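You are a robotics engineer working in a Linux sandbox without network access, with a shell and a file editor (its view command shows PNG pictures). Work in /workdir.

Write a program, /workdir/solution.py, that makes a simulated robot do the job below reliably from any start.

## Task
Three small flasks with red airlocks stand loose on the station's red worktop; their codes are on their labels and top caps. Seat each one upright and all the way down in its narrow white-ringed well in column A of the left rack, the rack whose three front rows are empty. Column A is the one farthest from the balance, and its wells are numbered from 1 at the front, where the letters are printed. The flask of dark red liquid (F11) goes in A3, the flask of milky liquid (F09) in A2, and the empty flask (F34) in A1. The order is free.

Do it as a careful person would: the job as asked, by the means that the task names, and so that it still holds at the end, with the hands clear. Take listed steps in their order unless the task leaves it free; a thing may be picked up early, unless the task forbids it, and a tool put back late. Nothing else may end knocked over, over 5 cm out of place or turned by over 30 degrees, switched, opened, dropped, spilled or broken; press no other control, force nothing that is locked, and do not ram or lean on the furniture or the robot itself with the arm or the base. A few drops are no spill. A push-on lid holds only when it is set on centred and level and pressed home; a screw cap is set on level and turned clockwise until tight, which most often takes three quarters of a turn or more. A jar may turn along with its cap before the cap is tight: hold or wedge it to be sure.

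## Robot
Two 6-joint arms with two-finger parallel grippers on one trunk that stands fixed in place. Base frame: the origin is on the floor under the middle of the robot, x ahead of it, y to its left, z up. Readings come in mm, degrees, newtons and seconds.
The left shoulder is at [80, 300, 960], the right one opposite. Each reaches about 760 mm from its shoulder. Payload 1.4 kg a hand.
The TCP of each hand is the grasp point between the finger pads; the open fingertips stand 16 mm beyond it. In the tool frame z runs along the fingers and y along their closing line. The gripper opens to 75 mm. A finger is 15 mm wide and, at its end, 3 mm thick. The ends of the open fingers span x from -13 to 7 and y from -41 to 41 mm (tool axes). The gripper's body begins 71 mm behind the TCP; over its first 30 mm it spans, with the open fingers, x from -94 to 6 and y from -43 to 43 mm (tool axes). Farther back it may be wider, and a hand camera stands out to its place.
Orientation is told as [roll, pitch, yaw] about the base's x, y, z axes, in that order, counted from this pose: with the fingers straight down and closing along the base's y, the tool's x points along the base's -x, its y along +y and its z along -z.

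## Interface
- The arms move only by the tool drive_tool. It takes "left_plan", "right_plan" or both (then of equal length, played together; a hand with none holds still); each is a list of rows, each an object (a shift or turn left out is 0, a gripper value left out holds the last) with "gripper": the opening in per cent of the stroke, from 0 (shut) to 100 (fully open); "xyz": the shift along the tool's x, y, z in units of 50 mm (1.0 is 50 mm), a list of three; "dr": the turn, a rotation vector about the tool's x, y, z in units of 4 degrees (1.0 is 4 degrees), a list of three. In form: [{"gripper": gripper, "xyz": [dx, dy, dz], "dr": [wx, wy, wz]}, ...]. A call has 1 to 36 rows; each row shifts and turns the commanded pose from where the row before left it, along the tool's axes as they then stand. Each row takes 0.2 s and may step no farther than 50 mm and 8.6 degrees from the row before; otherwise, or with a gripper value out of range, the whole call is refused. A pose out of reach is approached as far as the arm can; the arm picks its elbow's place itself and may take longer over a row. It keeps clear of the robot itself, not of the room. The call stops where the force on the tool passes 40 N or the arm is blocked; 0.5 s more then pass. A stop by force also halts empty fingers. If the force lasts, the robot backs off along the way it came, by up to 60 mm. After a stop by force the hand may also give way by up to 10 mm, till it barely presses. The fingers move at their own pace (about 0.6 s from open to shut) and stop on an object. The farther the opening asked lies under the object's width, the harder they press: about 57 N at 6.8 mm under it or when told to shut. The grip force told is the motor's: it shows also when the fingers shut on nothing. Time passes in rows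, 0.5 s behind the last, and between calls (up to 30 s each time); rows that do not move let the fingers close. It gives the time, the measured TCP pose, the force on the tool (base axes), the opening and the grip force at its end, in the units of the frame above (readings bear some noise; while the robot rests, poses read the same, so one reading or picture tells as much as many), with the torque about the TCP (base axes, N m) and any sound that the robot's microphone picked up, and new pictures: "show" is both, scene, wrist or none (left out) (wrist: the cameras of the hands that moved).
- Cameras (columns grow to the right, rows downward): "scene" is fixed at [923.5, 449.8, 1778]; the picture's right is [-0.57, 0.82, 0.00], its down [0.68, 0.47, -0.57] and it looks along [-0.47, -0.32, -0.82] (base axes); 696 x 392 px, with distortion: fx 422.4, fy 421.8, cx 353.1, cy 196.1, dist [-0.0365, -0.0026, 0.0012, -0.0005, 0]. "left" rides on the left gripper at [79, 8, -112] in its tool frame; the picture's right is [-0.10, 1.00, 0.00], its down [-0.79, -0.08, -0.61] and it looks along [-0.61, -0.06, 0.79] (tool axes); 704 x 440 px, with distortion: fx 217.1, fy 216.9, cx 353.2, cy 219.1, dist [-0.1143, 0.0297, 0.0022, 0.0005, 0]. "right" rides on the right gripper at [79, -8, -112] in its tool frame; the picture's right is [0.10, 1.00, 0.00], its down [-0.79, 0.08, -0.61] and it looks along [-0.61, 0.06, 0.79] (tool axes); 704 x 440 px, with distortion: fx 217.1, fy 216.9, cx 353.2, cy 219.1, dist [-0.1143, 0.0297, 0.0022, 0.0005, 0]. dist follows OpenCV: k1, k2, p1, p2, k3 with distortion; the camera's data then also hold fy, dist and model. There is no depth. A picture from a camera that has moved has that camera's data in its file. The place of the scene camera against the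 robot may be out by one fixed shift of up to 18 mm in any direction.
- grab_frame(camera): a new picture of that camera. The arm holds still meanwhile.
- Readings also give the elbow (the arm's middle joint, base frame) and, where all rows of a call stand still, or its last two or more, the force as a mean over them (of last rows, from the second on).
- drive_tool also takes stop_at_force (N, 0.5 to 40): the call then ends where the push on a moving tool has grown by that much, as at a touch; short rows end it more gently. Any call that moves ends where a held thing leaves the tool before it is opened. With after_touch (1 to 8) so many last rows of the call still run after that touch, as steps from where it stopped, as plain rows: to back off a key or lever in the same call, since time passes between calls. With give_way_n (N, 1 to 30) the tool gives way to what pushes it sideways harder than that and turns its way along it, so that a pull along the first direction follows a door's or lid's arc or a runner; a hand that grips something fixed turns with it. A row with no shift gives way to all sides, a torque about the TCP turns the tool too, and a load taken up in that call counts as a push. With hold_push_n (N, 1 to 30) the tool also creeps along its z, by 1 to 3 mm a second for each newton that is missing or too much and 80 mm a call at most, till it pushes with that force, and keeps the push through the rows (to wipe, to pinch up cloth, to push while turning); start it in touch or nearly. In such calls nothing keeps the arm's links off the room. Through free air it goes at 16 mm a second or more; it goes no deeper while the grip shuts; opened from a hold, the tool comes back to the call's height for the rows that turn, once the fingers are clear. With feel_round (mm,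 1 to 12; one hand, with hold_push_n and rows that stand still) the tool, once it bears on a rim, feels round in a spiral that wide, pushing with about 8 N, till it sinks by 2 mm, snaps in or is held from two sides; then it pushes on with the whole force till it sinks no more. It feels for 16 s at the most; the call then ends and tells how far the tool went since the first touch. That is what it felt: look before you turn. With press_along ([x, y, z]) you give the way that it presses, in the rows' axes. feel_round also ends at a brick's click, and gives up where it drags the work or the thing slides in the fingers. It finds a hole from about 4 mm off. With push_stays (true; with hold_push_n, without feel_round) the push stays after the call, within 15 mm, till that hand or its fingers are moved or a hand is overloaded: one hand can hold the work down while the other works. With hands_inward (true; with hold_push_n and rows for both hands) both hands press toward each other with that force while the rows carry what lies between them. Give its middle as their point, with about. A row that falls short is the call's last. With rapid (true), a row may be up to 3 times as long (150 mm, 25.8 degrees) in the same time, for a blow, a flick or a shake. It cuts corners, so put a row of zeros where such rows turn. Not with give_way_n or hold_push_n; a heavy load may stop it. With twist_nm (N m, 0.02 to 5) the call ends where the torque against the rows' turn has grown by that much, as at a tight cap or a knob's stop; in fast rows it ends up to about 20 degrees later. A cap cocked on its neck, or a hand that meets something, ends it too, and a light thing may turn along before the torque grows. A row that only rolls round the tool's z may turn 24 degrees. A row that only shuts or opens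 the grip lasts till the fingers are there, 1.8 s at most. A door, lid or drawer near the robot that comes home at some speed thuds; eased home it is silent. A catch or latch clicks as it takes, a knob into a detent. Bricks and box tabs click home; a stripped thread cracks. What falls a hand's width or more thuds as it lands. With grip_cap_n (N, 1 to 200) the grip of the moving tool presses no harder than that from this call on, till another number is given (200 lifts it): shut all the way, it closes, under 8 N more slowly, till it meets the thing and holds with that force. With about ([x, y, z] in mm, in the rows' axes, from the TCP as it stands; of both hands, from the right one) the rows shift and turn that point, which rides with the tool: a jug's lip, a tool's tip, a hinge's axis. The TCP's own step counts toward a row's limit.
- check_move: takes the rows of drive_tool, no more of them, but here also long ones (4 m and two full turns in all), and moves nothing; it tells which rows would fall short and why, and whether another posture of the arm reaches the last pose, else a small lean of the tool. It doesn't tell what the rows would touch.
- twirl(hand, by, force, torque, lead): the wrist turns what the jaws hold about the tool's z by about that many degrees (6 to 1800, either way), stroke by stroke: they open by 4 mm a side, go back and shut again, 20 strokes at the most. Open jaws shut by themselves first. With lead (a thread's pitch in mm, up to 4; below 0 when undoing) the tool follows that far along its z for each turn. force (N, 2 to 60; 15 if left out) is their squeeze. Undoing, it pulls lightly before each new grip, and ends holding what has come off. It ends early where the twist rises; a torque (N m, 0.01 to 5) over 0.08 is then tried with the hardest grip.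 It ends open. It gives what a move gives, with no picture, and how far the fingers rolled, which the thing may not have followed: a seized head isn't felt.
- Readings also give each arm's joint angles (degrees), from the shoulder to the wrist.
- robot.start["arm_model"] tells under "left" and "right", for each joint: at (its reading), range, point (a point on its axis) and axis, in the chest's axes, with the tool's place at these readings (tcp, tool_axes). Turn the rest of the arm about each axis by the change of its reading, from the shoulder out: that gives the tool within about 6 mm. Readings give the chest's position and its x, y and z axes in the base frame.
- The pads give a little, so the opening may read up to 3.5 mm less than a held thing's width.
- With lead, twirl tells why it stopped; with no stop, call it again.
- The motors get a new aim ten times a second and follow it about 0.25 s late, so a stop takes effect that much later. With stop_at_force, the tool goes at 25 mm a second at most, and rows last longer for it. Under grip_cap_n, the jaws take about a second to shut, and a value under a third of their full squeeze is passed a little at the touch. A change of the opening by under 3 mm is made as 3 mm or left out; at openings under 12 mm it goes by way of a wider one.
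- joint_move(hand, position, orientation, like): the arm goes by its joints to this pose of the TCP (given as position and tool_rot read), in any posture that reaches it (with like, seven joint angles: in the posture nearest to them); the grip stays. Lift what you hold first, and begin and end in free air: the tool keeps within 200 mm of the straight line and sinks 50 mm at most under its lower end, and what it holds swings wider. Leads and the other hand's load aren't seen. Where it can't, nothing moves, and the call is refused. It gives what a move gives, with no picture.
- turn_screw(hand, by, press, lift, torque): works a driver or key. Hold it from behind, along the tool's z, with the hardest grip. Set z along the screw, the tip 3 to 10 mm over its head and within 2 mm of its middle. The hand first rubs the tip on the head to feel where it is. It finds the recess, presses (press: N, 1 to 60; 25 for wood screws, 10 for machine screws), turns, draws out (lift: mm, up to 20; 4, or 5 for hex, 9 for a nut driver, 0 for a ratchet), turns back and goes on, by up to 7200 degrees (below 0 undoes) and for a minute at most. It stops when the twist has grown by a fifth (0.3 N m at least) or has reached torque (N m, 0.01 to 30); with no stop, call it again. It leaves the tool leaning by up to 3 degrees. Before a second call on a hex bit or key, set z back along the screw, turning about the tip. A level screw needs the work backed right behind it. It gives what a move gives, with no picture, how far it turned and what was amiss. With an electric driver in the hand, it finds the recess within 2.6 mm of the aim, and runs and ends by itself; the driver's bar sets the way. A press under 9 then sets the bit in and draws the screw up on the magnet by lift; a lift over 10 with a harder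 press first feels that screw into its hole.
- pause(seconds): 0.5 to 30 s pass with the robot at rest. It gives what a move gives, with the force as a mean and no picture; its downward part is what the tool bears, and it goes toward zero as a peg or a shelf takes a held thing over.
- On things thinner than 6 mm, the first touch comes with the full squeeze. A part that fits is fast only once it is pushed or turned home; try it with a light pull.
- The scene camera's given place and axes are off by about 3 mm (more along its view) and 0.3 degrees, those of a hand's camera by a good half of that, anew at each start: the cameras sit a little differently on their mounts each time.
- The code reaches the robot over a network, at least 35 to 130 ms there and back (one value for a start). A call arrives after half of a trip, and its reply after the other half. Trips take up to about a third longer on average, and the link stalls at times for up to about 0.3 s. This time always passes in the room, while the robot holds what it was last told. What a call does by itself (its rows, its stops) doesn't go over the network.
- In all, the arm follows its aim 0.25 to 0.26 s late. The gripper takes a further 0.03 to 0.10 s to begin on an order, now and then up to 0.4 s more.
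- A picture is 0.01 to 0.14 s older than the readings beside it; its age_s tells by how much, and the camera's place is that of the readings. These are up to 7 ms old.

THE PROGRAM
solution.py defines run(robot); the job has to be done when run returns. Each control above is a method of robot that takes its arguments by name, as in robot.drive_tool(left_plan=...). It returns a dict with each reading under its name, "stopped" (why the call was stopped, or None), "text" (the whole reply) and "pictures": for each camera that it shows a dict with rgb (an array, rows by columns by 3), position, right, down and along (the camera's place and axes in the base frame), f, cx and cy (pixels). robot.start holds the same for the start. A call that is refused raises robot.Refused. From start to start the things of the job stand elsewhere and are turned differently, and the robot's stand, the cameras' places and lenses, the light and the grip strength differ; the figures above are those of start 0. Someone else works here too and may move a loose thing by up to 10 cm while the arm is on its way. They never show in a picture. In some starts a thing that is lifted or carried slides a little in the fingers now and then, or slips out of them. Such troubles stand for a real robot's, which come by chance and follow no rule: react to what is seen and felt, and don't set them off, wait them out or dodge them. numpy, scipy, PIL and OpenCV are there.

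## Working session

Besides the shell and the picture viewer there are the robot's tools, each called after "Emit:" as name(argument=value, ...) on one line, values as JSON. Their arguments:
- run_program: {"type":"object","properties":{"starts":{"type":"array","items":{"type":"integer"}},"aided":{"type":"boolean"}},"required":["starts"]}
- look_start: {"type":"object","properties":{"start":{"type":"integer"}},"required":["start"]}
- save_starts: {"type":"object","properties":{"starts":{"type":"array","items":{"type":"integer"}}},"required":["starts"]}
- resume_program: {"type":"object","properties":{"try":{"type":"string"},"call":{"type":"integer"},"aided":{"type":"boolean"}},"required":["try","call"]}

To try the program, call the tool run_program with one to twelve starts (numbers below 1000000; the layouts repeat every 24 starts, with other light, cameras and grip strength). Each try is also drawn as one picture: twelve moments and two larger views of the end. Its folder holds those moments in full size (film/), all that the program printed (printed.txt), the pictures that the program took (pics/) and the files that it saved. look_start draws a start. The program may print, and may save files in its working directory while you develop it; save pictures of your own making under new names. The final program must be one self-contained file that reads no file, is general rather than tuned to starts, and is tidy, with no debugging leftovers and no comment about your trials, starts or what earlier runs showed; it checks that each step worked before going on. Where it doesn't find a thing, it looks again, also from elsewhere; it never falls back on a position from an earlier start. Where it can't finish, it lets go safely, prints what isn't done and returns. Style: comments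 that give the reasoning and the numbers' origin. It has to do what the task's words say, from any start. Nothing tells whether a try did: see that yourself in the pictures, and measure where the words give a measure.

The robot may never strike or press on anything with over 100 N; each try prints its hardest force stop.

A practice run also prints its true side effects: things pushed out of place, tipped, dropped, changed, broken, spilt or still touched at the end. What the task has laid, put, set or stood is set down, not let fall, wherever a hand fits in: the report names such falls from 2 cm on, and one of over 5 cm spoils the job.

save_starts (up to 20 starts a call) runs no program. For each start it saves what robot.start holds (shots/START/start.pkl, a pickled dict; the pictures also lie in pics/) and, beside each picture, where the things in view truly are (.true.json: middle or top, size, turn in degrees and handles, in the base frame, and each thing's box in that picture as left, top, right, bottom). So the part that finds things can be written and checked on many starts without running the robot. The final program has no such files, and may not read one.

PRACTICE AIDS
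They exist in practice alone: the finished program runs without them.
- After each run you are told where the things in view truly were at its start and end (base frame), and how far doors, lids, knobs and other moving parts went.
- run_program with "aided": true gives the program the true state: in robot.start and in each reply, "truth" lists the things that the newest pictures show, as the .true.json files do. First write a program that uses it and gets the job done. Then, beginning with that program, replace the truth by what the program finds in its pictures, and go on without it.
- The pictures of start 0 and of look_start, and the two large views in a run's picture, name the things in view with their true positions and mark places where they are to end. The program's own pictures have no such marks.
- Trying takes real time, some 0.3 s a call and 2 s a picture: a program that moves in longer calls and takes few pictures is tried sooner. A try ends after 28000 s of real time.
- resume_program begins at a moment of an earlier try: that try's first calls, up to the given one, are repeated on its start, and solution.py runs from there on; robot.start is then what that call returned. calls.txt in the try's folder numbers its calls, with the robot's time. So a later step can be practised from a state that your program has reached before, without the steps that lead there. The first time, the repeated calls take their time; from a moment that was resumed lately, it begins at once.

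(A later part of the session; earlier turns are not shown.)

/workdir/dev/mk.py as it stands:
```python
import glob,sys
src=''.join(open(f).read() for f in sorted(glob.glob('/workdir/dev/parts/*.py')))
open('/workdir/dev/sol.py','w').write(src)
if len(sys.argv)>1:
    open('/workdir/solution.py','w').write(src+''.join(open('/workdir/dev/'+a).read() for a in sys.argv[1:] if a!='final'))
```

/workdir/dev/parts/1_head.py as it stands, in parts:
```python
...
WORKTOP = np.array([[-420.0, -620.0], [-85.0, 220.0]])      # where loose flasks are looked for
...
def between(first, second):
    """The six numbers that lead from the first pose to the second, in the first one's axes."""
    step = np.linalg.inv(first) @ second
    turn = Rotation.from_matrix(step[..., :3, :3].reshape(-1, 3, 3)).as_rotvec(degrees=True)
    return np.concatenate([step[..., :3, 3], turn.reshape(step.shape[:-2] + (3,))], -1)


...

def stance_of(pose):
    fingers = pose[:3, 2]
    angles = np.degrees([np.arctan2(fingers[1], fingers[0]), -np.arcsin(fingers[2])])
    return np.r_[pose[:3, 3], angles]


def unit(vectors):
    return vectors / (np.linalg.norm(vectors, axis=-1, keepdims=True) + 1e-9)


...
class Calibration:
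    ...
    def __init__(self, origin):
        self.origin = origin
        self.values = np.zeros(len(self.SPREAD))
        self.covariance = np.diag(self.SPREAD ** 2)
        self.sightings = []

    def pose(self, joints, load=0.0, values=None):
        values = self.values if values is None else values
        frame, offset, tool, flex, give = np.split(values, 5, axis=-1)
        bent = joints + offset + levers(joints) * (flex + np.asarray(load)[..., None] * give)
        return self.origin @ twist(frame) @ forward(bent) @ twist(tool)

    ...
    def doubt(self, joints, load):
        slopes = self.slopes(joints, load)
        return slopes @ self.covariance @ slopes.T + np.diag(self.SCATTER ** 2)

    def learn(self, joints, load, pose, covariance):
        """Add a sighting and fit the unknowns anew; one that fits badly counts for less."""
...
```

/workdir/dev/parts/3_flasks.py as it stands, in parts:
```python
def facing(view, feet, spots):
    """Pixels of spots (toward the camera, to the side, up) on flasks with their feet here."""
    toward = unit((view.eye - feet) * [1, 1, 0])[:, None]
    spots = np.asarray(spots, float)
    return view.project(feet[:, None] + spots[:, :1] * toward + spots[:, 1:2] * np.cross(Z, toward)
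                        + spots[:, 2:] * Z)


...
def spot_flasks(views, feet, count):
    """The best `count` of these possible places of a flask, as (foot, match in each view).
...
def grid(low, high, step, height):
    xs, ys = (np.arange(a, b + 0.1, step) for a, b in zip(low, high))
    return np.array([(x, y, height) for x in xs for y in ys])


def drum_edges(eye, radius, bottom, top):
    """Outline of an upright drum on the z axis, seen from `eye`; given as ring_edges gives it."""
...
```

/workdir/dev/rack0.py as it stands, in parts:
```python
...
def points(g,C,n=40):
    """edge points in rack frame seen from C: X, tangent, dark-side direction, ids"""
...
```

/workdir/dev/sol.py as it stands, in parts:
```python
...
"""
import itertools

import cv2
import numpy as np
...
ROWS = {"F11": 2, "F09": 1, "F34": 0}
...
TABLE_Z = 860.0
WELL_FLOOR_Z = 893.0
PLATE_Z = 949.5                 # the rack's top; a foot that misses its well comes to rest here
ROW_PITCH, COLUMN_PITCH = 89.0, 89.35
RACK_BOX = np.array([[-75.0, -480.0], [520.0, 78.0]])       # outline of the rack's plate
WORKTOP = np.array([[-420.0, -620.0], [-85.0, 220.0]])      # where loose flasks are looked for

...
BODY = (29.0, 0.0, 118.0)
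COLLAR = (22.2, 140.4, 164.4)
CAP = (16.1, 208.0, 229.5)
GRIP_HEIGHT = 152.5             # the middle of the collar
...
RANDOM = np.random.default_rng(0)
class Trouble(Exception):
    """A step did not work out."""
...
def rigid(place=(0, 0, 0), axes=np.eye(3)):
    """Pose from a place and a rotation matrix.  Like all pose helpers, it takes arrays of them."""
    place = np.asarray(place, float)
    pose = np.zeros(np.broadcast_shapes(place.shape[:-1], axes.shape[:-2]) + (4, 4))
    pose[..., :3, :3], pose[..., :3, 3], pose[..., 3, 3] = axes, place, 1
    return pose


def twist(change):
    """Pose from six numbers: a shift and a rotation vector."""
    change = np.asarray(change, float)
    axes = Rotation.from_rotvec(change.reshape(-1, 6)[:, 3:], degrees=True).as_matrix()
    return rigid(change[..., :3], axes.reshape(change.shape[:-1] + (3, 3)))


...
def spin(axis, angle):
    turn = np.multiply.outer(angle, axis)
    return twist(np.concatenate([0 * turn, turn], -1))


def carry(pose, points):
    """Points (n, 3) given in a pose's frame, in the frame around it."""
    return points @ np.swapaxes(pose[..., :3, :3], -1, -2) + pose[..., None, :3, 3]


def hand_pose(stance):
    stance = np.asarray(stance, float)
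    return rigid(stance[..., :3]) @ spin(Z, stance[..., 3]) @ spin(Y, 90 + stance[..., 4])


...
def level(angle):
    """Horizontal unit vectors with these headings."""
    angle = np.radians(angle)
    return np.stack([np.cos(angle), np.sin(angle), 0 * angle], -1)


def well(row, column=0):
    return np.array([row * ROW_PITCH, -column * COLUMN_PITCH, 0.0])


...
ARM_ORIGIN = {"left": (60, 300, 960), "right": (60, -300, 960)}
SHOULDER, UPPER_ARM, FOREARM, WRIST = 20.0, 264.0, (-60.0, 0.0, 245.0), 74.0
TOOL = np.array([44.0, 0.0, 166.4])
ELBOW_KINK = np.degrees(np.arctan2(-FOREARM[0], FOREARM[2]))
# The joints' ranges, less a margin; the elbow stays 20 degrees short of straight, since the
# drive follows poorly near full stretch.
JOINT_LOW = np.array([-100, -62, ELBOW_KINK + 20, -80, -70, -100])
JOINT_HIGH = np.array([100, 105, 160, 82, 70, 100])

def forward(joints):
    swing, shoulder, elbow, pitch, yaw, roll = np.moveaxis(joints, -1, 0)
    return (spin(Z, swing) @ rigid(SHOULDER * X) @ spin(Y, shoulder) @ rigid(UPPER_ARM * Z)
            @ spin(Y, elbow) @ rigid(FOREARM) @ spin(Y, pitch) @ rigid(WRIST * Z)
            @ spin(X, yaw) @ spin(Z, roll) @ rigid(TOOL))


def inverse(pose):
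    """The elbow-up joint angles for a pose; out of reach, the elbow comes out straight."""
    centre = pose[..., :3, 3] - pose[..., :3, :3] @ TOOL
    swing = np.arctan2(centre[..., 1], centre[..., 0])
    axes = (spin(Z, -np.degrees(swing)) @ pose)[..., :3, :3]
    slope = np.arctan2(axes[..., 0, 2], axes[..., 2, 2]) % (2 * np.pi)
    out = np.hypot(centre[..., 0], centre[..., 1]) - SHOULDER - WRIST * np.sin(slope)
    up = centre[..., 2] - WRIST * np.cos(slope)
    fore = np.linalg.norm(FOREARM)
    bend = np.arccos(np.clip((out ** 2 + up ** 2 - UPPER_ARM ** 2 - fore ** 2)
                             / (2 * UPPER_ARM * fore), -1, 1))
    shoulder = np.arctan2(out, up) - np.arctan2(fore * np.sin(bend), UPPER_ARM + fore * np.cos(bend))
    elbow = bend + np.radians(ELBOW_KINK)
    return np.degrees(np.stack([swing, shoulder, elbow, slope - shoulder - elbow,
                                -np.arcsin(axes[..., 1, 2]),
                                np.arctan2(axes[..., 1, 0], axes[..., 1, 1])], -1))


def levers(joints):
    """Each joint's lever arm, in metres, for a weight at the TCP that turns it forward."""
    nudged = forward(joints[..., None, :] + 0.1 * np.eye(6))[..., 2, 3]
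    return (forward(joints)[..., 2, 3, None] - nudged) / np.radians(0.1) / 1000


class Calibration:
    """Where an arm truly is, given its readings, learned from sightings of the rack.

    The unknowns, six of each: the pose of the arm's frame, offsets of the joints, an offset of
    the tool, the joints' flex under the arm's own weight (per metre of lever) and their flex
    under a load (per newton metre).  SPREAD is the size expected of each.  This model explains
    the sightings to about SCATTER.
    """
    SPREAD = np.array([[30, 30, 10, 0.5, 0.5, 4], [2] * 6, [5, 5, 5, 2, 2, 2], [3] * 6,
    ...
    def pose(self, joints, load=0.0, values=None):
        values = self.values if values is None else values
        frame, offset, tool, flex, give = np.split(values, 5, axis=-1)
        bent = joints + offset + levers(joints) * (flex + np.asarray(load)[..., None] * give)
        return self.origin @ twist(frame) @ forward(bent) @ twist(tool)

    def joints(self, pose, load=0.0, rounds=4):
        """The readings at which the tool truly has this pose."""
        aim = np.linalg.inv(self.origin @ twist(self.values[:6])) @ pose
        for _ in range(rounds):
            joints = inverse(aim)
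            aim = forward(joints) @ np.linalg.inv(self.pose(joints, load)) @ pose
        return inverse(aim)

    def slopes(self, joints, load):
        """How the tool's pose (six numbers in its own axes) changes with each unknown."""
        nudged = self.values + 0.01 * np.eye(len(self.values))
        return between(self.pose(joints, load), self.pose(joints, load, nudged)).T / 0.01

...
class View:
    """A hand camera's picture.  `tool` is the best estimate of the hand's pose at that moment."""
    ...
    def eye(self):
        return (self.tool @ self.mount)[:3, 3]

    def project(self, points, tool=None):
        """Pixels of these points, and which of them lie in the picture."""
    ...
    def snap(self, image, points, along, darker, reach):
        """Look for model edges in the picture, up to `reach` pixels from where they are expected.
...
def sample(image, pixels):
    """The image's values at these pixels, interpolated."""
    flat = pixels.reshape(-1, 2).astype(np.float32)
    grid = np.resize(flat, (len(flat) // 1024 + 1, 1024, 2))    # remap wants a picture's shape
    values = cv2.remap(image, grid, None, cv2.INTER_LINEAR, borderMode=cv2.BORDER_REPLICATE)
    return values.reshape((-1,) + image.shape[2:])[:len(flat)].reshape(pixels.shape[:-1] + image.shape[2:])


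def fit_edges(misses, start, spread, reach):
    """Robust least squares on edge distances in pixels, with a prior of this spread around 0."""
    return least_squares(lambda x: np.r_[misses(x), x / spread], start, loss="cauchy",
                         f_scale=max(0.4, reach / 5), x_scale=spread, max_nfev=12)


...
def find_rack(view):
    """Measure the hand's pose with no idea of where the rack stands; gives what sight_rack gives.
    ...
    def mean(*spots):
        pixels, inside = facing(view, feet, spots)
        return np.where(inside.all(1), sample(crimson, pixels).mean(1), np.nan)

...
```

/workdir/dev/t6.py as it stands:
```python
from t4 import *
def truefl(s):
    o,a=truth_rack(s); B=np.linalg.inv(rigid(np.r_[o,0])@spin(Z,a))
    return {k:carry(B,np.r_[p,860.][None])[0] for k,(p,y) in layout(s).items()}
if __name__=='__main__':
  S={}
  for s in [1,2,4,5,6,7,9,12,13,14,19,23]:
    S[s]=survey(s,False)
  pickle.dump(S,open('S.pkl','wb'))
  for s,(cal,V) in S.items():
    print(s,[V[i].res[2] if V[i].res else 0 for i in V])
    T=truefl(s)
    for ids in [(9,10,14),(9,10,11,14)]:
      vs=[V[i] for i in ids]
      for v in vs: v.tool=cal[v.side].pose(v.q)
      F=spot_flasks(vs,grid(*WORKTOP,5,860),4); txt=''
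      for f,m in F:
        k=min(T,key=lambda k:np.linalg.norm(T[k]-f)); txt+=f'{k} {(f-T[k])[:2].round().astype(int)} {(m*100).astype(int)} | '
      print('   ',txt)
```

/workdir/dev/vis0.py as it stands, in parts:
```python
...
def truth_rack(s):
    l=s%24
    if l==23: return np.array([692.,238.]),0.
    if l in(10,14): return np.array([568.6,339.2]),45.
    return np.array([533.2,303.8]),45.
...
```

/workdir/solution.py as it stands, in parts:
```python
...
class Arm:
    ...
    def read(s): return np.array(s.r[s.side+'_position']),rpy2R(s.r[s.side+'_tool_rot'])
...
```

```bash
cd /workdir/dev
python - <<'E'
p='parts/1_head.py'; s=open(p).read()
a=s.index('def forward(joints):'); b=s.index('def inverse(pose):')
s=s[:a]+'''def links(joints):
    """The frame behind each joint, in the arm's frame."""
    frames = [np.eye(4)]
    for offset, axis, angle in zip(JOINT_OFFSETS, JOINT_AXES, np.moveaxis(joints, -1, 0)):
        frames.append(frames[-1] @ rigid(offset) @ spin(axis, angle))
    return np.stack(frames[1:], -3)


def forward(joints):
    return links(joints)[..., -1, :, :] @ rigid(TOOL)


def levers(joints):
    """Each joint's lever arm, in metres, for a weight at the TCP that turns it forward."""
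    frames = links(joints)
    axes = (frames[..., :3, :3] @ JOINT_AXES[..., None])[..., 0]
    to_tool = (frames[..., -1:, :, :] @ rigid(TOOL) - frames)[..., :3, 3]
    return -np.cross(axes, to_tool)[..., 2] / 1000


'''+s[b:]
a=s.index('def levers(joints):\n    """Each joint\'s lever arm, in metres, for a weight at the TCP that turns it forward."""\n    nudged'); b=s.index('class Calibration')
s=s[:a]+s[b:]
s=s.replace('''TOOL = np.array([44.0, 0.0, 166.4])
''','''TOOL = np.array([44.0, 0.0, 166.4])
JOINT_OFFSETS = np.array([0 * Z, SHOULDER * X, UPPER_ARM * Z, FOREARM, WRIST * Z, 0 * Z])
JOINT_AXES = np.array([Z, Y, Y, Y, X, Z])
''')
a=s.index('    def joints(self, pose, load=0.0, rounds=4):'); b=s.index('    def slopes(')
s=s[:a]+'''    def joints(self, pose, load=0.0):
        """The readings at which the tool truly has this pose."""
        frame, offset, tool, flex, give = np.split(self.values, 5)
        joints = inverse(np.linalg.inv(self.origin @ twist(frame)) @ pose @ np.linalg.inv(twist(tool)))
        return joints - offset - levers(joints - offset) * (flex + load * give)

'''+s[b:]
open(p,'w').write(s)
E
cat > parts/4_plan.py <<'E'

# ------------------------------------------------------------------------------------- planning

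CARRY_GAP = 25.0                # a foot's height over the plate before it goes down into a well
LIFT = 40.0                     # a flask goes straight up this far before it is carried off
HOVER = np.array([-45.0, 0, 105.0])     # from a grasp to where the fingers are over any cap
RETREATS = np.array([[-45.0, 0, 100.0], [-10.0, 0, 100.0]])     # ways out from a seated flask
OPEN, AJAR, SHUT = 75.0, 58.0, 43.0     # between the fingers: wide, letting go, on a collar
SAFE_GAP = 8.0                  # twice what a settled, calibrated hand may be off
IMPOSSIBLE = 1000.0

# Fixed things as boxes that reach down to the floor: middle (x, y), half sizes (x, y), top.
FURNITURE = np.array([
    [0, -200, 2000, 2000, TABLE_Z],
    [225, -155, 298, 325, PLATE_Z],     # the rack, with the valve and cable at its left
    [420, -150, 178, 260, 1130],        # the flasks in its back rows
    [150, -700, 260, 220, 1030]])       # the balance


def chain(first, last, count):
    return np.linspace(first, last, count, dtype=float)


def hand_balls(opening):
    """The hand as balls (x, y, z, radius) in the tool's frame, with the fingers this far apart."""
    half = opening / 2
    fingers = [chain((-3, side * (half - 3), 8, 8), (x, side * (half + 9), -58, 13), 5)
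               for side in (-1, 1) for x in (-12, -62)]
    rail = [chain((x, -22, -84, 22), (x, 22, -84, 22), 3) for x in (-16, -72)]
    motor = chain((-44, 0, -110, 34), (-44, 0, -240, 42), 5)
    camera = [chain((-5, 0, -125, 9), (60, 0, -122, 9), 5), [(84, 0, -120, 24)]]
    return np.concatenate([*fingers, *rail, motor, *camera])


def flask_balls(in_hand):
    """The body of a held flask as balls in the tool's frame; small ones make up its flat foot."""
    balls = np.r_[chain((0, 0, 29, 29), (0, 0, 95, 29), 3),
                  [(*(23 * way + 6 * Z), 6) for way in level(np.arange(0, 360, 45.0))]]
    return np.c_[carry(in_hand, balls[:, :3]), balls[:, 3]]


def distances(points, feet, widen=0.0):
    """How far each point is from the furniture, and from flasks with their feet here."""
    def beyond(aside, above):
        return (np.hypot(np.maximum(aside, 0), np.maximum(above, 0))
                + np.minimum(np.maximum(aside, above), 0))

    to_furniture, to_flasks = np.inf, np.full(points.shape[:-1], np.inf)
    for box in FURNITURE:
        aside = beyond(*np.moveaxis(np.abs(points[..., :2] - box[:2]) - box[2:4], -1, 0))
        to_furniture = np.minimum(to_furniture, beyond(aside, points[..., 2] - box[4]))
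    for foot in feet:
        aside = np.linalg.norm(points[..., :2] - foot[:2], axis=-1) - widen
        for radius, _, top in (PORT, BODY, COLLAR, CAP):
            to_flasks = np.minimum(to_flasks, beyond(aside - radius, points[..., 2] - foot[2] - top - 3))
    return np.minimum(to_furniture, to_flasks)


def clearance(poses, balls, feet, widen=0.0):
    return (distances(carry(poses, balls[:, :3]), feet, widen) - balls[:, 3]).min(-1)


def joint_margin(arm, poses):
    """Degrees left to the nearest joint limit; below 0 a pose is out of reach."""
    joints = arm.calibration.joints(poses)
    return np.minimum(joints - JOINT_LOW, JOINT_HIGH - joints).min(-1)


def shifted(stance, offset):
    """A stance moved by (ahead, 0, up) as the hand faces."""
    stance = np.array(stance, float)
    stance[..., :3] += offset[0] * level(stance[..., 3]) + offset[2] * Z
    return stance


def stance_cost(arm, stances, opening, feet):
    """The cost of passing through all of these stances (first axis): tight spots, strained joints."""
    poses = hand_pose(stances)
    gap = clearance(poses, hand_balls(opening), feet).min(0)
    margin = joint_margin(arm, poses).min(0)
    cost = (np.maximum(30 - gap, 0) / 10) ** 2 + (np.maximum(12 - margin, 0) / 8) ** 2
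    return cost + IMPOSSIBLE * ((gap < SAFE_GAP) | (margin < 0))


def plan_move(arm, foot, goal, others):
    """The best way to take the flask at `foot` and stand it at `goal`, past the other flasks.

    The flask stays upright, so the hand keeps one pitch throughout; its heading is free at either
    end.  Steep pitches show more of the rack to the camera but reach less far.  Gives the cost,
    the stance of the grasp, the heading at the goal and the way out from there.
    """
    pitches, turns = np.meshgrid(np.arange(10, 41, 5.0), np.arange(-50, 51, 5.0), indexing="ij")

    def options(place):
        outward = place - arm.calibration.origin[:3, 3]
        headings = np.degrees(np.arctan2(outward[1], outward[0])) + turns
        return np.dstack([place + GRIP_HEIGHT * Z + 0 * turns[..., None], headings, pitches])

    grasps, ends = options(foot), options(goal)
    path = [shifted(grasps, offset) for offset in (*chain(0 * HOVER, HOVER, 4), LIFT * Z)]
    take = stance_cost(arm, path, OPEN, others) + (turns / 30) ** 2
    rise = PLATE_Z + CARRY_GAP - goal[2] if goal[2] > TABLE_Z else LIFT
    lower = stance_cost(arm, [shifted(ends, up * Z) for up in chain(0, rise, 4)], SHUT, others)
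    leave = [stance_cost(arm, [shifted(ends, offset) for offset in chain(0 * way, way, 5)], AJAR, others)
             for way in RETREATS]
    put = np.maximum(lower, np.min(leave, 0)) + (turns / 30) ** 2
    costs = take.min(1) + put.min(1) + ((40 - pitches[:, 0]) / 15) ** 2
    best = np.argmin(costs)
    end = best, np.argmin(put[best])
    return Move(costs[best], grasps[best, np.argmin(take[best])], goal, ends[end][3],
                RETREATS[np.argmin([cost[end] for cost in leave])])


def plan_route(arm, start, goal, balls, feet, keep_pitch):
    """Stances that lead from start to goal, by a random search over two stances on the way."""
    def judge(vias):
        corners = np.concatenate([np.broadcast_to(start, (len(vias), 1, 5)), vias,
                                  np.broadcast_to(goal, (len(vias), 1, 5))], 1)
        poses = hand_pose(np.linspace(corners[:, :-1], corners[:, 1:], 14, axis=2))
        lengths = np.linalg.norm(np.diff(corners, axis=1) * [1, 1, 1, 3, 3], axis=2)
        gaps = clearance(poses, balls, feet)
        # A loose flask may be shifted meanwhile, so it is better to pass over than beside it.
        wary = clearance(poses, balls, [foot for foot in feet if foot[2] < TABLE_Z + 10], widen=80)
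        strain = (1 + (np.maximum(45 - gaps, 0) / 8) ** 2 + np.clip(15 - wary, 0, 40) / 20
                  + (np.maximum(8 - (margins := joint_margin(arm, poses)), 0) / 4) ** 2)
        # The ends are given; the way between may be as tight as they are.
        ends = (0, 0, 0), (0, -1, -1)
        fine = ((gaps.min((1, 2)) >= min(SAFE_GAP + 4, *(gaps[end] - 2 for end in ends)))
                & (margins.min((1, 2)) >= min(0, *(margins[end] - 1 for end in ends))))
        return (strain.mean(2) * lengths).sum(1) + 1e6 * ~fine

    best = chain(start, goal, 4)[1:3]
    spread = np.array([90, 90, 70, 20, 0 if keep_pitch else 10])
    for scale in (1, 1, 0.5, 0.25):
        vias = best + RANDOM.normal(size=(120, 2, 5)) * spread * scale * RANDOM.uniform(size=(120, 1, 1))
        vias[:2] = best, np.array([start, goal]) + [0, 0, 40, 0, 0]
        costs = judge(vias)
        best = vias[np.argmin(costs)]
    if costs.min() >= 1e6:
        raise Trouble("no free way for the hand")
    return [*best, goal]

E
python - <<'E'
p='parts/1_head.py'; s=open(p).read()
s=s.replace('import itertools\n','import itertools\nfrom collections import namedtuple\n')
s=s.replace('''RACK_BOX = np.array([[-75.0, -480.0], [520.0, 78.0]])       # outline of the rack's plate
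''','')
s=s.replace("COLLAR = (22.2","PORT = (52.0, 75.0, 105.0)      # a side port sticks out this far, in any direction\nCOLLAR = (22.2")
open(p,'w').write(s)
p='parts/4_plan.py'; s=open(p).read()
s=s.replace('''IMPOSSIBLE = 1000.0
''','''IMPOSSIBLE = 1000.0

Move = namedtuple("Move", "cost grasp goal heading retreat")
''')
open(p,'w').write(s)
E
python mk.py; cat > t10.py <<'E'
from t6 import *
class A:
    def __init__(s,side,l):
        o,a=truth_rack(l); s.calibration=Calibration(np.linalg.inv(rigid(np.r_[o,0])@spin(Z,a))@rigid(ARM_ORIGIN[side]))
if __name__=='__main__':
  for l in range(24):
    arm=A('left',l); T=truefl(l); t=time.time(); res=[]; memo={}
    W={k:well(r)+WELL_FLOOR_Z*Z for k,r in ROWS.items()}
    for order in itertools.permutations(T):
        ms=[]
        for i,k in enumerate(order):
            key=(k,frozenset(order[:i]))
            if key not in memo: memo[key]=plan_move(arm,T[k],W[k],[W[j] for j in order[:i]]+[T[j] for j in order[i+1:]])
            ms.append(memo[key])
        res.append((sum(m.cost for m in ms),order,ms))
    res.sort(key=lambda r:r[0]); c,order,ms=res[0]; a=truth_rack(l)[1]
    print(l,' | '.join(f'{k} c{m.cost:.1f} th{m.grasp[4]:.0f} pick{m.grasp[3]+a:.0f} put{m.heading+a:.0f} b{m.retreat[0]:.0f}' for k,m in zip(order,ms)),'next %.1f'%res[1][0],'t%.1f'%(time.time()-t))
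E
python t10.py
```

```text
0 F11 c1.9 th25 pick-15 put12 b-45 | F09 c0.1 th35 pick-35 put7 b-45 | F34 c0.0 th40 pick-17 put0 b-45 next 5.0 t0.5
1 F11 c1.3 th25 pick-24 put12 b-45 | F34 c0.0 th40 pick-25 put0 b-45 | F09 c3.1 th30 pick-28 put-28 b-45 next 4.5 t0.5
2 F11 c2.8 th25 pick-65 put12 b-45 | F09 c0.3 th35 pick-28 put7 b-45 | F34 c0.0 th40 pick-32 put0 b-45 next 6.0 t0.5
3 F11 c4.2 th25 pick-51 put12 b-45 | F09 c0.2 th35 pick-19 put7 b-45 | F34 c0.0 th40 pick-20 put0 b-45 next 6.2 t0.5
4 F09 c0.1 th35 pick-35 put7 b-45 | F34 c0.0 th40 pick-29 put0 b-45 | F11 c6.0 th20 pick-39 put-18 b-45 next 6.1 t0.5
5 F11 c1.2 th25 pick-42 put12 b-45 | F09 c0.1 th35 pick-19 put7 b-45 | F34 c0.0 th40 pick-33 put0 b-45 next 4.3 t0.5
6 F11 c1.2 th25 pick-40 put12 b-45 | F09 c0.1 th35 pick-17 put7 b-45 | F34 c0.0 th40 pick-9 put0 b-45 next 4.3 t0.5
7 F11 c1.2 th25 pick-41 put12 b-45 | F09 c0.1 th35 pick-20 put7 b-45 | F34 c0.0 th40 pick-33 put0 b-45 next 4.3 t0.5
8 F11 c3.4 th15 pick-40 put12 b-45 | F34 c0.0 th40 pick-25 put0 b-45 | F09 c3.1 th30 pick-29 put-28 b-45 next 6.6 t0.5
9 F11 c8.1 th10 pick-26 put12 b-45 | F09 c0.1 th35 pick-41 put7 b-45 | F34 c0.0 th40 pick-16 put0 b-45 next 9.4 t0.5
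10 F11 c4.1 th15 pick-4 put15 b-45 | F09 c0.6 th30 pick-14 put10 b-45 | F34 c0.0 th40 pick-13 put4 b-45 next 8.5 t0.5
11 F11 c1.3 th25 pick-35 put12 b-45 | F09 c0.1 th35 pick-38 put7 b-45 | F34 c0.0 th40 pick-14 put0 b-45 next 4.4 t0.5
12 F11 c1.6 th25 pick-5 put12 b-45 | F09 c0.1 th35 pick-39 put7 b-45 | F34 c0.0 th40 pick-18 put0 b-45 next 4.4 t0.5
13 F11 c1017.2 th25 pick-31 put12 b-45 | F09 c0.1 th35 pick-39 put7 b-45 | F34 c0.0 th40 pick-22 put0 b-45 next 1020.3 t0.5
14 F11 c3.4 th15 pick-36 put15 b-45 | F09 c0.7 th30 pick-9 put10 b-45 | F34 c0.0 th40 pick-15 put4 b-45 next 7.8 t0.5
15 F11 c1.2 th25 pick-35 put12 b-45 | F09 c0.1 th35 pick-24 put7 b-45 | F34 c0.0 th40 pick-17 put0 b-45 next 4.3 t0.5
16 F11 c1.2 th25 pick-35 put12 b-45 | F09 c0.1 th35 pick-22 put7 b-45 | F34 c0.0 th40 pick-34 put0 b-45 next 4.3 t0.5
17 F11 c1.7 th25 pick-47 put12 b-45 | F09 c0.1 th35 pick-28 put7 b-45 | F34 c0.0 th40 pick-21 put0 b-45 next 4.8 t0.5
18 F11 c1.2 th25 pick-38 put12 b-45 | F09 c0.1 th35 pick-27 put7 b-45 | F34 c0.0 th40 pick-9 put0 b-45 next 4.3 t0.5
19 F11 c1.2 th25 pick-38 put12 b-45 | F09 c0.9 th35 pick-3 put7 b-45 | F34 c0.0 th40 pick-17 put0 b-45 next 4.3 t0.5
20 F11 c1.8 th20 pick-32 put12 b-45 | F09 c0.8 th35 pick-45 put7 b-45 | F34 c0.0 th40 pick-29 put0 b-45 next 4.9 t0.5
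21 F11 c1017.2 th25 pick-30 put12 b-45 | F09 c0.5 th35 pick-43 put7 b-45 | F34 c0.0 th40 pick-35 put0 b-45 next 1020.3 t0.5
22 F09 c0.1 th35 pick-35 put7 b-45 | F34 c0.0 th40 pick-15 put0 b-45 | F11 c6.0 th20 pick-39 put-18 b-45 next 6.1 t0.5
23 F11 c1016.1 th35 pick-43 put-4 b-45 | F09 c1016.0 th40 pick-22 put-5 b-45 | F34 c1.8 th20 pick-2 put-6 b-45 next 2041.7 t0.5
```

```bash
cd /workdir/dev; cat >> parts/3_flasks.py <<'E'

def measure_flask(view, pose, spread, parts, reaches=(6, 4, 2, 2)):
    """Fit the outline of these parts of a flask that is expected at this pose.

    `spread` tells how far it may be off, as six numbers about the collar's middle.  Gives the
    pose and the share of the outline in the picture that fits.
    """
    # The worktop has more green than a collar; black rubber and fingers have less red.
    image = view.green - 0.2 * view.red
    middle = rigid(GRIP_HEIGHT * Z)
    change, share = np.zeros(6), 0.0

    def placed(x):
        return pose @ middle @ twist(x) @ np.linalg.inv(middle)

    for reach in reaches:
        now = placed(change)
        eye = carry(np.linalg.inv(now), view.eye[None])[0]
        points, along, darker = np.concatenate([drum_edges(eye, *part) for part in parts], 1)
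        pixels, normals, found, inside = view.snap(image, carry(now, points), along @ now[:3, :3].T,
                                                   darker @ now[:3, :3].T, reach)
        if found.sum() < 12:
            return pose, 0.0

        def misses(x):
            return ((view.project(carry(placed(x), points))[0] - pixels) * normals).sum(1)[found]

        fit = fit_edges(misses, change, np.maximum(spread, 1e-3), reach)
        change, share = fit.x, (np.abs(fit.fun[:-6]) < 1).sum() / inside.sum()
    return placed(change), share


def body_colour(views, foot, others):
    """A flask's lower body as (its red against its collar's, green against red), or None if hidden."""
    spots = [(27, side, up) for side in (-12, -6, 0, 6, 12) for up in (14, 22, 30, 38)]
    colours = []
    for view in views:
        sight = view.eye - (foot + 26 * Z)
        line = foot + 26 * Z + np.outer(np.linspace(0.05, 1, 40), sight)
        pixels, inside = facing(view, foot[None], spots)
        collar, collar_inside = facing(view, foot[None], [(20, side, GRIP_HEIGHT) for side in (-8, 0, 8)])
        if inside.all() and collar_inside.all() and distances(line, others).min() > 0:
            red, green, _ = np.median(sample(view.rgb, pixels[0]), 0)
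            colours.append([np.log((red + 1) / np.median(sample(view.red, collar))), green / (red + 1)])
    return np.median(colours, 0) if colours else None

E
python mk.py; cat > t11.py <<'E'
from t6 import *
np.set_printoptions(precision=2,suppress=True,linewidth=170)
S=pickle.load(open('S.pkl','rb')); C={k:[] for k in ROWS}
for s,(cal,V) in S.items():
    T=truefl(s); txt=''
    for i,v in V.items():
        if v.side!='left': continue
        v.tool=cal['left'].pose(v.q)
        for k in T:
            c=body_colour([v],T[k],[T[j] for j in T if j!=k])
            if c is not None: C[k].append(c); txt+=f' {k}:{i}'
    print(s,txt)
for k,c in C.items(): c=np.array(c); print(k,len(c),np.percentile(c,[0,5,50,95,100],axis=0).T)
E
python t11.py
```

```text
1  F11:10 F11:11 F11:16
2  F09:10 F11:11
4  F09:9 F09:10
5  F11:9 F09:9 F11:10 F09:10 F11:11 F09:16
6  F11:9 F09:9 F11:10 F09:10 F11:16
7  F09:9 F34:10 F11:10 F09:10 F11:11 F11:16 F09:16
9  F09:9 F11:9 F09:10 F11:10 F11:11 F11:14 F11:15 F09:16 F11:16
12  F34:9 F11:9 F09:10 F34:10 F11:10 F11:11 F34:16 F11:16
13  F34:9 F09:9 F11:9 F34:10 F09:10 F11:10 F11:11 F11:14 F11:15 F09:16 F11:16
14  F34:9 F11:9 F09:9 F34:10 F11:10 F09:10 F11:16 F09:16
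19  F11:9 F09:10 F11:10 F11:16
23  F11:9 F11:10 F11:16
F11 38 [[-0.68 -0.63 -0.55 -0.32  0.54]
 [ 0.26  0.27  0.35  0.44  0.49]]
F09 22 [[0.38 0.43 0.52 0.59 0.61]
 [0.69 0.71 0.75 0.78 0.78]]
F34 8 [[0.44 0.45 0.48 0.61 0.66]
 [0.44 0.45 0.49 0.51 0.51]]
```

```bash
cd /workdir/dev; python - <<'E'
p='parts/1_head.py'; s=open(p).read()
a=s.index('def stance_of(pose):'); b=s.index('def unit(')
s=s[:a]+'''def stance_of(pose):
    heading = np.degrees(np.arctan2(-pose[0, 1], pose[1, 1]))
    return np.r_[pose[:3, 3], heading, np.degrees(np.arctan2(-pose[2, 2], pose[:3, 2] @ level(heading)))]


'''+s[b:]
s=s.replace('''        self.sightings = []

''','''        self.sightings = []

    @property
    def frame(self):
        return self.origin @ twist(self.values[:6])

''')
s=s.replace('''        frame, offset, tool, flex, give = np.split(self.values, 5)
        joints = inverse(np.linalg.inv(self.origin @ twist(frame)) @ pose''','''        _, offset, tool, flex, give = np.split(self.values, 5)
        joints = inverse(np.linalg.inv(self.frame) @ pose''')
open(p,'w').write(s)
p='parts/3_flasks.py'; s=open(p).read()
s=s.replace("for up in (14, 22, 30, 38)]","for up in (16, 26, 36, 46)]").replace("26 * Z","30 * Z")
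open(p,'w').write(s)
E
cat > parts/5_arm.py <<'E'

# -------------------------------------------------------------------------------------- driving

class Arm:
    """Drives one arm to true poses.

    Each joint acts like a spring with friction: it gives way under a load and comes to rest short
    of its command.  Both are allowed for in the command, and a running trim takes up the rest.
    """
    COMPLIANCE = np.array([0.72, 0.72, 0.72, 5.7, 5.7, 5.7])   # degrees per N m, from the sag
    SLACK = np.array([0.2, 0.4, 0.45, 0.35, 0.25, 0.2])         # a bit under the friction's lag

    def __init__(self, robot, side):
        self.robot, self.side, self.reply = robot, side, robot.start
        self.calibration = Calibration(rigid(ARM_ORIGIN[side]))
        self.aim = self.joints
        self.command = forward(self.aim)
        self.trim, self.way = np.zeros(6), np.zeros(6)
        self.load = 0.0         # the weight that the hand bears, in newtons

    @property
    def read_pose(self):
        turn = Rotation.from_euler("xyz", self.reply[self.side + "_tool_rot"], degrees=True)
        return rigid(self.reply[self.side + "_position"], turn.as_matrix()) @ spin(Y, 180.0)

    @property
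    def joints(self):
        """Worked out from the pose, which is read more finely than the joints are."""
        return inverse(np.linalg.inv(rigid(ARM_ORIGIN[self.side])) @ self.read_pose)

    @property
    def pose(self):
        return self.calibration.pose(self.joints, self.load)

    @property
    def aimed_pose(self):
        return self.calibration.pose(self.aim, self.load)

    @property
    def stance(self):
        return stance_of(self.aimed_pose)

    @property
    def width(self):
        return self.reply[self.side + "_width"]

    def post(self, reach, swing, height, pitch, turn=0):
        """A stance given from the arm's first axis, with the hand turned from straight out."""
        place = reach * level(swing) + (height - ARM_ORIGIN[self.side][2]) * Z
        return stance_of(self.calibration.frame @ hand_pose([*place, swing + turn, pitch]))

    def send(self, rows, show="none"):
        self.reply = self.robot.drive_tool(**{self.side + "_plan": rows}, show=show)
        if self.reply["stopped"]:
            self.aim = self.joints      # the command stays about where the hand has stopped
            self.command = forward(self.aim + self.trim - self.load * self.COMPLIANCE * levers(self.aim))
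            raise Trouble(f"the {self.side} arm stopped: {self.reply['stopped']}")

    def drive(self, aims, load=None):
        """Go through these joint angles, one to a row, while the load changes evenly to this one."""
        loads = np.linspace(self.load, self.load if load is None else load, len(aims) + 1)[1:]
        rows, last = [], self.joints
        for self.aim, self.load in zip(aims, loads):
            self.way = np.where(np.abs(self.aim - last) > 0.06, np.sign(self.aim - last), self.way)
            command = forward(self.aim + self.trim + self.SLACK * self.way
                              - self.load * self.COMPLIANCE * levers(self.aim))
            step = between(self.command, command)
            pieces = int(max(np.linalg.norm(step[:3]) / 48, np.linalg.norm(step[3:]) / 8)) + 1
            for piece in range(pieces):     # a row may go 50 mm and turn 8.6 degrees
                row = between(self.command, command) / (pieces - piece)
                rows.append({"xyz": (row[:3] / 50).tolist(), "dr": (row[3:] / 4).tolist()})
                self.command = self.command @ twist(row)
            last = self.aim
        for first in range(0, len(rows), 36):
            self.send(rows[first:first + 36])

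    def correct(self):
        """Learn from how far the joints rest from their aims; only for a hand in free air."""
        self.trim = np.clip(self.trim + 0.6 * (self.aim - self.joints), -3, 3)

    def move(self, *stances, step=28.0):
        """Go through these stances in straight lines, about `step` mm a row, easing in and out."""
        corners = np.array([self.stance, *stances])
        lengths = np.linalg.norm(np.diff(corners, axis=0) * [1, 1, 1, 5, 5], axis=1) + 1e-6
        marks = np.r_[0, np.cumsum(lengths)] / lengths.sum()
        times = np.linspace(0, 1, int(lengths.sum() / step) + 3)[1:]
        times -= 0.6 * np.sin(2 * np.pi * times) / (2 * np.pi)
        path = np.stack([np.interp(times, marks, column) for column in corners.T], 1)
        self.drive(self.calibration.joints(hand_pose(path), self.load))

    def miss(self, point=(0, 0, 0)):
        """How far a point of the tool lies from where it is meant to be."""
        return (self.pose - self.aimed_pose)[:3] @ np.r_[point, 1]

    def settle(self, within, point=(0, 0, 0)):
        for _ in range(6):
            if np.linalg.norm(self.miss(point)) < within:
                break
            self.correct()
            self.drive([self.aim])

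    def grip(self, opening):
        self.send([{"gripper": 100 * opening / OPEN}, {"xyz": [0, 0, 0]}])

    def picture(self):
        self.send([{"xyz": [0, 0, 0]}], show="wrist")
        return View(self.reply["pictures"][self.side], self.read_pose)

    def look(self):
        """A picture with its true pose; where it shows the rack, it adds to the calibration."""
        view = self.picture()
        view.tool = self.pose
        sighting = sight_rack(view, self.calibration.doubt(self.joints, self.load))
        if sighting:
            self.calibration.learn(self.joints, self.load, *sighting[:2])
        view.tool = self.pose
        return view

    def calibrate(self, posts):
        """Find the rack from one of these posts and take up its frame."""
        for post in posts:
            self.move(self.post(*post))
            sighting = find_rack(self.picture())
            if sighting:
                true, read = sighting[0], self.read_pose
                turn = spin(Z, stance_of(true)[3] - stance_of(read)[3])
                shift = rigid((true - turn @ read)[:3, 3] * [1, 1, 0])
                self.calibration = Calibration(shift @ turn @ rigid(ARM_ORIGIN[self.side]))
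                self.calibration.learn(self.joints, 0.0, *sighting[:2])
                return
        raise Trouble(f"the {self.side} hand does not find the rack")

E
cat > parts/6_job.py <<'E'

# -------------------------------------------------------------------------------------- the job

# Posts, as Arm.post takes them, high enough to pass over any flask.
PARK = (260, 0, 1200, 48)
RACK_POSTS = {"left": [PARK, (400, 0, 1200, 40), (300, 20, 1200, 45, -15), (400, -20, 1200, 40, 20)],
              "right": [(490, 38, 1210, 30), (520, 25, 1190, 26), (440, 45, 1220, 33, -10)]}
SURVEY_POSTS = [(260, 0, 1200, 48), (170, -30, 1180, 48), (480, -3, 1195, 30, -45),
                (420, -35, 1200, 38), (440, -45, 1195, 32, 45), (200, -55, 1190, 48, 10)]

# What body_colour gives for each flask, and how much that varies with the light.
COLOURS = {"F11": (-0.55, 0.35), "F09": (0.52, 0.75), "F34": (0.5, 0.49)}
COLOUR_SPREAD = np.array([0.2, 0.06])
WEIGHTS = {"F11": 3.0, "F09": 3.0, "F34": 1.7}      # newtons, from the arm's sag


def seat(code):
    return well(ROWS[code]) + WELL_FLOOR_Z * Z


class Job:
    def __init__(self, robot):
        self.left, self.right = Arm(robot, "left"), Arm(robot, "right")
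        self.loose = {}         # the feet of the flasks on the worktop, by code
        self.seated = {}        # and of those in their wells
        self.in_hand = None     # the pose of the held flask in the tool's frame

    def feet(self, but=None):
        return [foot for code, foot in {**self.loose, **self.seated}.items() if code != but]

    def start(self):
        """Raise both hands, which start beside the worktop, over the flasks; find the rack."""
        for arm in (self.right, self.left):
            arm.move(shifted(arm.stance, 110 * Z))
            outward = arm.stance[:2] - ARM_ORIGIN[arm.side][:2]
            arm.move(arm.post(PARK[0], np.degrees(np.arctan2(outward[1], outward[0])), *PARK[2:]))
        self.left.calibrate(RACK_POSTS["left"])

    def travel(self, arm, goal, but=None):
        held = self.in_hand is not None
        balls = np.r_[hand_balls(SHUT), flask_balls(self.in_hand)] if held else hand_balls(OPEN)
        arm.correct()
        arm.move(*plan_route(arm, arm.stance, goal, balls, self.feet(but), keep_pitch=held))

    def survey(self):
        """Find and name the flasks that are still loose, looking from more posts until it is sure."""
        codes = [code for code in ROWS if code not in self.seated]
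        views = []
        for post in SURVEY_POSTS:
            self.travel(self.left, self.left.post(*post))
            views.append(self.left.look())
            if len(views) < 3:
                continue
            found = spot_flasks(views, grid(*WORKTOP, 4, TABLE_Z), len(codes))
            if any((matches ** 2).sum() < 0.18 for _, matches in found):    # clutter gives 0.12
                continue
            feet = [foot for foot, _ in found]
            colours = [body_colour(views, foot, [other for other in feet if other is not foot]
                                   + list(self.seated.values())) for foot in feet]
            ranking = sorted((sum(np.linalg.norm((colour - COLOURS[code]) / COLOUR_SPREAD)
                                  for code, colour in zip(names, colours) if colour is not None), names)
                             for names in itertools.permutations(codes))
            if len(ranking) == 1 or ranking[1][0] - ranking[0][0] > 2.5:
                self.loose = dict(zip(ranking[0][1], feet))
                return
        raise Trouble("not all loose flasks are seen")

    def plan(self):
        """The cheapest order for the left arm, as a list of (code, move)."""
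        moves, plans = {}, []
        for order in itertools.permutations(self.loose):
            plan = []
            for index, code in enumerate(order):
                key = code, frozenset(order[:index])
                if key not in moves:
                    others = ([seat(done) for done in order[:index]] + list(self.seated.values())
                              + [self.loose[later] for later in order[index + 1:]])
                    moves[key] = plan_move(self.left, self.loose[code], seat(code), others)
                plan.append((code, moves[key]))
            plans.append(plan)
        return min(plans, key=lambda plan: sum(move.cost for _, move in plan))

    def take(self, arm, code, grasp):
        """Come down on a flask's collar, looking three times on the way, and lift the flask."""
        heading = spin(Z, grasp[3])

        def stance(share):
            return shifted(np.r_[self.loose[code] + GRIP_HEIGHT * Z, grasp[3:]], share * HOVER)

        self.travel(arm, stance(1))
        for share, spread, parts in ((0.5, 8, (CAP, COLLAR)), (0, 3, (CAP, COLLAR)), (0, 2, (COLLAR,))):
            view, foot = arm.look(), self.loose[code]
            if spread > 5:
                (foot, match), = spot_flasks([view], grid(foot[:2] - 20, foot[:2] + 20, 2, TABLE_Z), 1)
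            pose, fits = measure_flask(view, rigid(foot), [spread, spread, 2, 0, 0, 0], parts)
            if fits < 0.35 or np.linalg.norm(pose[:3, 3] - self.loose[code]) > 2.5 * spread:
                raise Trouble(f"{code} is not where it was")
            self.loose[code] = pose[:3, 3]
            arm.correct()
            arm.move(stance(share), step=15)
            arm.settle(1.5)
        arm.grip(0)
        if abs(arm.width - SHUT) > 3:
            raise Trouble(f"the fingers are not on the collar of {code}")
        self.in_hand = np.linalg.inv(arm.pose) @ rigid(self.loose[code]) @ heading
        arm.look()
        arm.drive([arm.aim] * 4, load=WEIGHTS[code])
        arm.move(shifted(arm.stance, LIFT * Z), step=10)
        arm.look()

    def holding(self, foot, heading):
        """The stance that holds the flask upright with its foot here."""
        return stance_of(rigid(foot) @ spin(Z, heading) @ np.linalg.inv(self.in_hand))

    def lower(self, arm, spot, heading, heights):
        """Lower the foot over this spot, step by step; tells whether it met nothing."""
        foot, trim = self.in_hand[:3, 3], arm.trim
        for height in heights:
            arm.correct()
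            arm.move(self.holding(np.r_[spot[:2], height], heading))
            if arm.miss(foot)[2] > 5:
                arm.trim = trim
                return False
        return True

    def insert(self, arm, code, move):
        above = np.r_[move.goal[:2], PLATE_Z + CARRY_GAP]
        self.travel(arm, self.holding(above, move.heading), but=code)
        arm.settle(2, self.in_hand[:3, 3])
        arm.look()
        for ahead in (-1, -5, 3, -9, 7):
            spot = above + ahead * level(move.heading)
            arm.move(self.holding(spot, move.heading), step=10)
            arm.settle(2, self.in_hand[:3, 3])
            if self.lower(arm, spot, move.heading, PLATE_Z + np.r_[18, 12, 6, 0, -6, -12, -20]):
                break
        else:
            raise Trouble(f"{code} does not go into its well")
        arm.move(self.holding(move.goal, move.heading), step=8)
        arm.drive([arm.aim] * 4, load=0.0)
        arm.look()

    def release(self, arm, move):
        arm.grip(AJAR)
        self.in_hand = None
        arm.move(shifted(arm.stance, move.retreat), step=12)
        arm.grip(OPEN)

    def run(self):
        self.start()
        while len(self.seated) < len(ROWS):
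            self.survey()
            code, move = self.plan()[0]
            if move.cost >= IMPOSSIBLE:
                raise Trouble(f"{code} is out of reach")
            self.take(self.left, code, move.grasp)
            self.insert(self.left, code, move)
            self.release(self.left, move)
            self.seated[code] = move.goal
            del self.loose[code]
            self.left.look()
        self.travel(self.left, self.left.post(*PARK))


def run(robot):
    try:
        Job(robot).run()
    except Trouble as trouble:
        print(trouble)
E
cat > hook.py <<'E'


# ======================= dev hook
import pickle, traceback, sys as _sys
np.set_printoptions(precision=1,suppress=True,linewidth=200)
_run=run; _LOG=[]; _J=[]; _OUT=open('dbg.txt','w')
def dbg(*a): print(*a,file=_OUT,flush=True)
def _where():
    f=_sys._getframe(1); out=[]
    while f:
        if isinstance(f.f_locals.get('self'),Job) and not f.f_code.co_name.startswith('_') : out.append(f'{f.f_code.co_name}')
        f=f.f_back
    return '/'.join(out[::-1][1:])
_B=[None]
def _truth(r):
    t=r.get('truth')
    if not t: return []
    t=t['things'] if isinstance(t,dict) else t
    if _B[0] is None:
        w={e['name']:np.array(e['top']) for e in t if 'well' in e['name']}
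        if 'left rack well A1' in w:
            a=w['left rack well A1']; o,h=min([((692.,238.),0.),((568.6,339.2),45.),((533.2,303.8),45.)],key=lambda c:np.linalg.norm(a[:2]-c[0]))
            _B[0]=np.linalg.inv(rigid([*o,0])@spin(Z,h))
    if _B[0] is None: return []
    P=lambda n:[(carry(_B[0],np.array([e['centre']],float))[0],e) for e in t if e['name']==n]
    out=[]
    for a,e in P('airlock'):
        fl=[x for x in P('small fermentation flask') if np.linalg.norm(x[0]-a)<125 and abs(x[1]['yaw']-e['yaw'])<8]
        if not fl: continue
        c,f=min(fl,key=lambda x:np.linalg.norm(x[0]-a)); y=np.radians(f['yaw'])
        c=c+11*(_B[0][:3,:3]@[-np.sin(y),np.cos(y),0])
        caps=[x[0] for x in P('vent cap') if np.linalg.norm(x[0]-a)<45]
        ax=unit((caps[0] if caps else a)-c); out.append((c-79.5*ax,ax,f['tilt']))
    return out
_send=Arm.send
def send(self,rows,show='none'):
    try: _send(self,rows,show)
    finally:
        J=_J[0]; r=self.reply; ih=None if J.in_hand is None else J.in_hand.copy()
        _LOG.append(dict(tag=_where(),side=self.side,r=r,aim=self.aim.copy(),q=self.joints,trim=self.trim.copy(),way=self.way.copy(),load=self.load,ih=ih,pose=self.pose,values=self.calibration.values.copy(),origin=self.calibration.origin,n=len(rows)))
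        pt=ih[:3,3] if ih is not None else np.zeros(3); h=self.stance[3]; H=spin(Z,h)[:3,:3].T
        txt=f"{len(_LOG):3d} {self.side[0]} t{r['time_s']:.0f} {_where()} n{len(rows)} at {carry(self.pose,pt[None])[0]} h{h:.0f} p{stance_of(self.pose)[4]:.1f} miss {H@self.miss(pt)} e {self.joints-self.aim} trim {self.trim} w{self.width}"
        if r.get('stopped'): txt+=' STOP '+str(r['stopped'])
        if 'sound' in r.get('text','') or 'heard' in r.get('text',''): txt+=' SOUND '+str([l for l in r['text'].split('\n') if 'sound' in l or 'heard' in l])
        dbg(txt)
        if show!='none':
            T=_truth(r); _LOG[-1]['true']=T
            if ih is not None and T:
                F=self.pose@ih; f,ax,tl=min(T,key=lambda x:np.linalg.norm(x[0]-F[:3,3]))
                dbg('      TRUE-model: foot',H@(f-F[:3,3]),'collar',H@(f+GRIP_HEIGHT*ax-F[:3,3]-GRIP_HEIGHT*F[:3,2]),'tilt',np.degrees(H@ax)[:2],'foot at',f)
            elif T: dbg('      TRUE',*[f for f,_,_ in T if f[0]<230])
Arm.send=send
_sr=sight_rack
def sight_rack(view,doubt):
    t=view.tool.copy(); res=_sr(view,doubt)
    if not _sys._getframe(1).f_code.co_name.startswith('find'):
        dbg('      rack',None if res is None else f'n{res[2]} innov {between(t,res[0])} sd {np.sqrt(np.diag(res[1]))}')
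    return res
def _wrap(name,fmt):
    g=globals()[name]
    def w(*a,**k):
        res=g(*a,**k); dbg('     ',name,fmt(res,*a,**k)); return res
    globals()[name]=w
_wrap('measure_flask',lambda r,v,p,*a,**k:f'{r[0][:3,3]} change {between(p@rigid(GRIP_HEIGHT*Z),r[0]@rigid(GRIP_HEIGHT*Z))} share {r[1]:.2f}')
_wrap('spot_flasks',lambda r,*a:[(f.round().tolist(),(100*m).round().tolist()) for f,m in r])
_wrap('body_colour',lambda r,*a:None if r is None else r.round(2).tolist())
_wrap('plan_route',lambda r,*a,**k:[x.round().tolist() for x in r])
_init=Job.__init__
def __init__(self,robot): _J.append(self); _init(self,robot)
Job.__init__=__init__
def run(robot):
    try: _run(robot)
    except Exception: traceback.print_exc(); dbg(traceback.format_exc())
    finally: pickle.dump(_LOG,open('log.pkl','wb'))
E
python mk.py hook.py; python -c "import sol"
```

```text
(no output)
```

Emit:
run_program(starts=[0], aided=true)

```text
start 0: the program ran to its end; ended at 98 s after 77 calls; force stops 0; side effects: flask ra4/cap is still touched; picture: runs/010_start0/film.png
truly, at the start (base frame, mm): small fermentation flask middle [516.0, -97.0, 939.0], turned -30.0 degrees; left rack well A3 top [659.0, 430.0, 893.0], turned -45.0 degrees; small fermentation flask middle [407.0, 46.0, 939.0], turned -70.0 degrees; left rack well A2 top [596.0, 367.0, 893.0], turned -45.0 degrees; small fermentation flask middle [379.0, 195.0, 939.0], turned 19.0 degrees; left rack well A1 top [533.0, 304.0, 893.0], turned -45.0 degrees; left coolant valve middle [416.0, 390.0, 890.0], turned to 0.0 degrees (shut 0.0, open 90.0); airlock middle [375.0, 206.0, 1041.0], turned 19.0 degrees; vent cap middle [375.0, 206.0, 1076.0], turned 19.0 degrees; left rack cable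 middle [500.0, 433.0, 907.0]; airlock middle [522.0, -88.0, 1041.0], turned -30.0 degrees; airlock middle [417.0, 49.0, 1044.0], turned -70.0 degrees; vent cap middle [522.0, -88.0, 1077.0], turned -30.0 degrees; vent cap middle [417.0, 49.0, 1082.0], turned -70.0 degrees
truly, at the end (base frame, mm): small fermentation flask middle [667.0, 415.0, 1028.0], turned -4.0 degrees; small fermentation flask middle [407.0, 46.0, 939.0], turned -70.0 degrees; left rack well A2 top [596.0, 367.0, 893.0], turned -45.0 degrees; small fermentation flask middle [379.0, 195.0, 939.0], turned 19.0 degrees; left rack well A1 top [533.0, 304.0, 893.0], turned -45.0 degrees; airlock middle [667.0, 425.0, 1131.0], turned -4.0 degrees; vent cap middle [667.0, 425.0, 1166.0], turned -4.0 degrees; vent cap middle [722.0, 492.0, 1113.0], turned 158.0 degrees; airlock middle [722.0, 492.0, 1076.0], turned 158.0 degrees; vent cap middle [785.0, 431.0, 1110.0], turned 153.0 degrees; airlock middle [785.0, 431.0, 1074.0], turned 153.0 degrees; small fermentation flask middle [727.0, 503.0, 972.0], turned 158.0 degrees; vent cap middle [785.0, 556.0, 1111.0], turned 156.0 degrees; airlock middle [785.0, 556.0, 1075.0], turned 156.0 degrees; small fermentation flask middle [790.0, 441.0, 972.0], turned 153.0 degrees; vent cap middle [848.0, 367.0, 1113.0], turned 154.0 degrees
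truly, parts that move: left coolant valve turns from 0 (shut) to 90 (open) degrees: 0 at the start, 0 to 0 on the way, 0 at the end; balance tare key slides from 0 (shut) to 2 (open) mm: -0 at the start, -0 to -0 on the way, -0 at the end; balance power key slides from 0 (shut) to 2 (open) mm: -0 at the start, -0 to -0 on the way, -0 at the end
F11 does not go into its well
```

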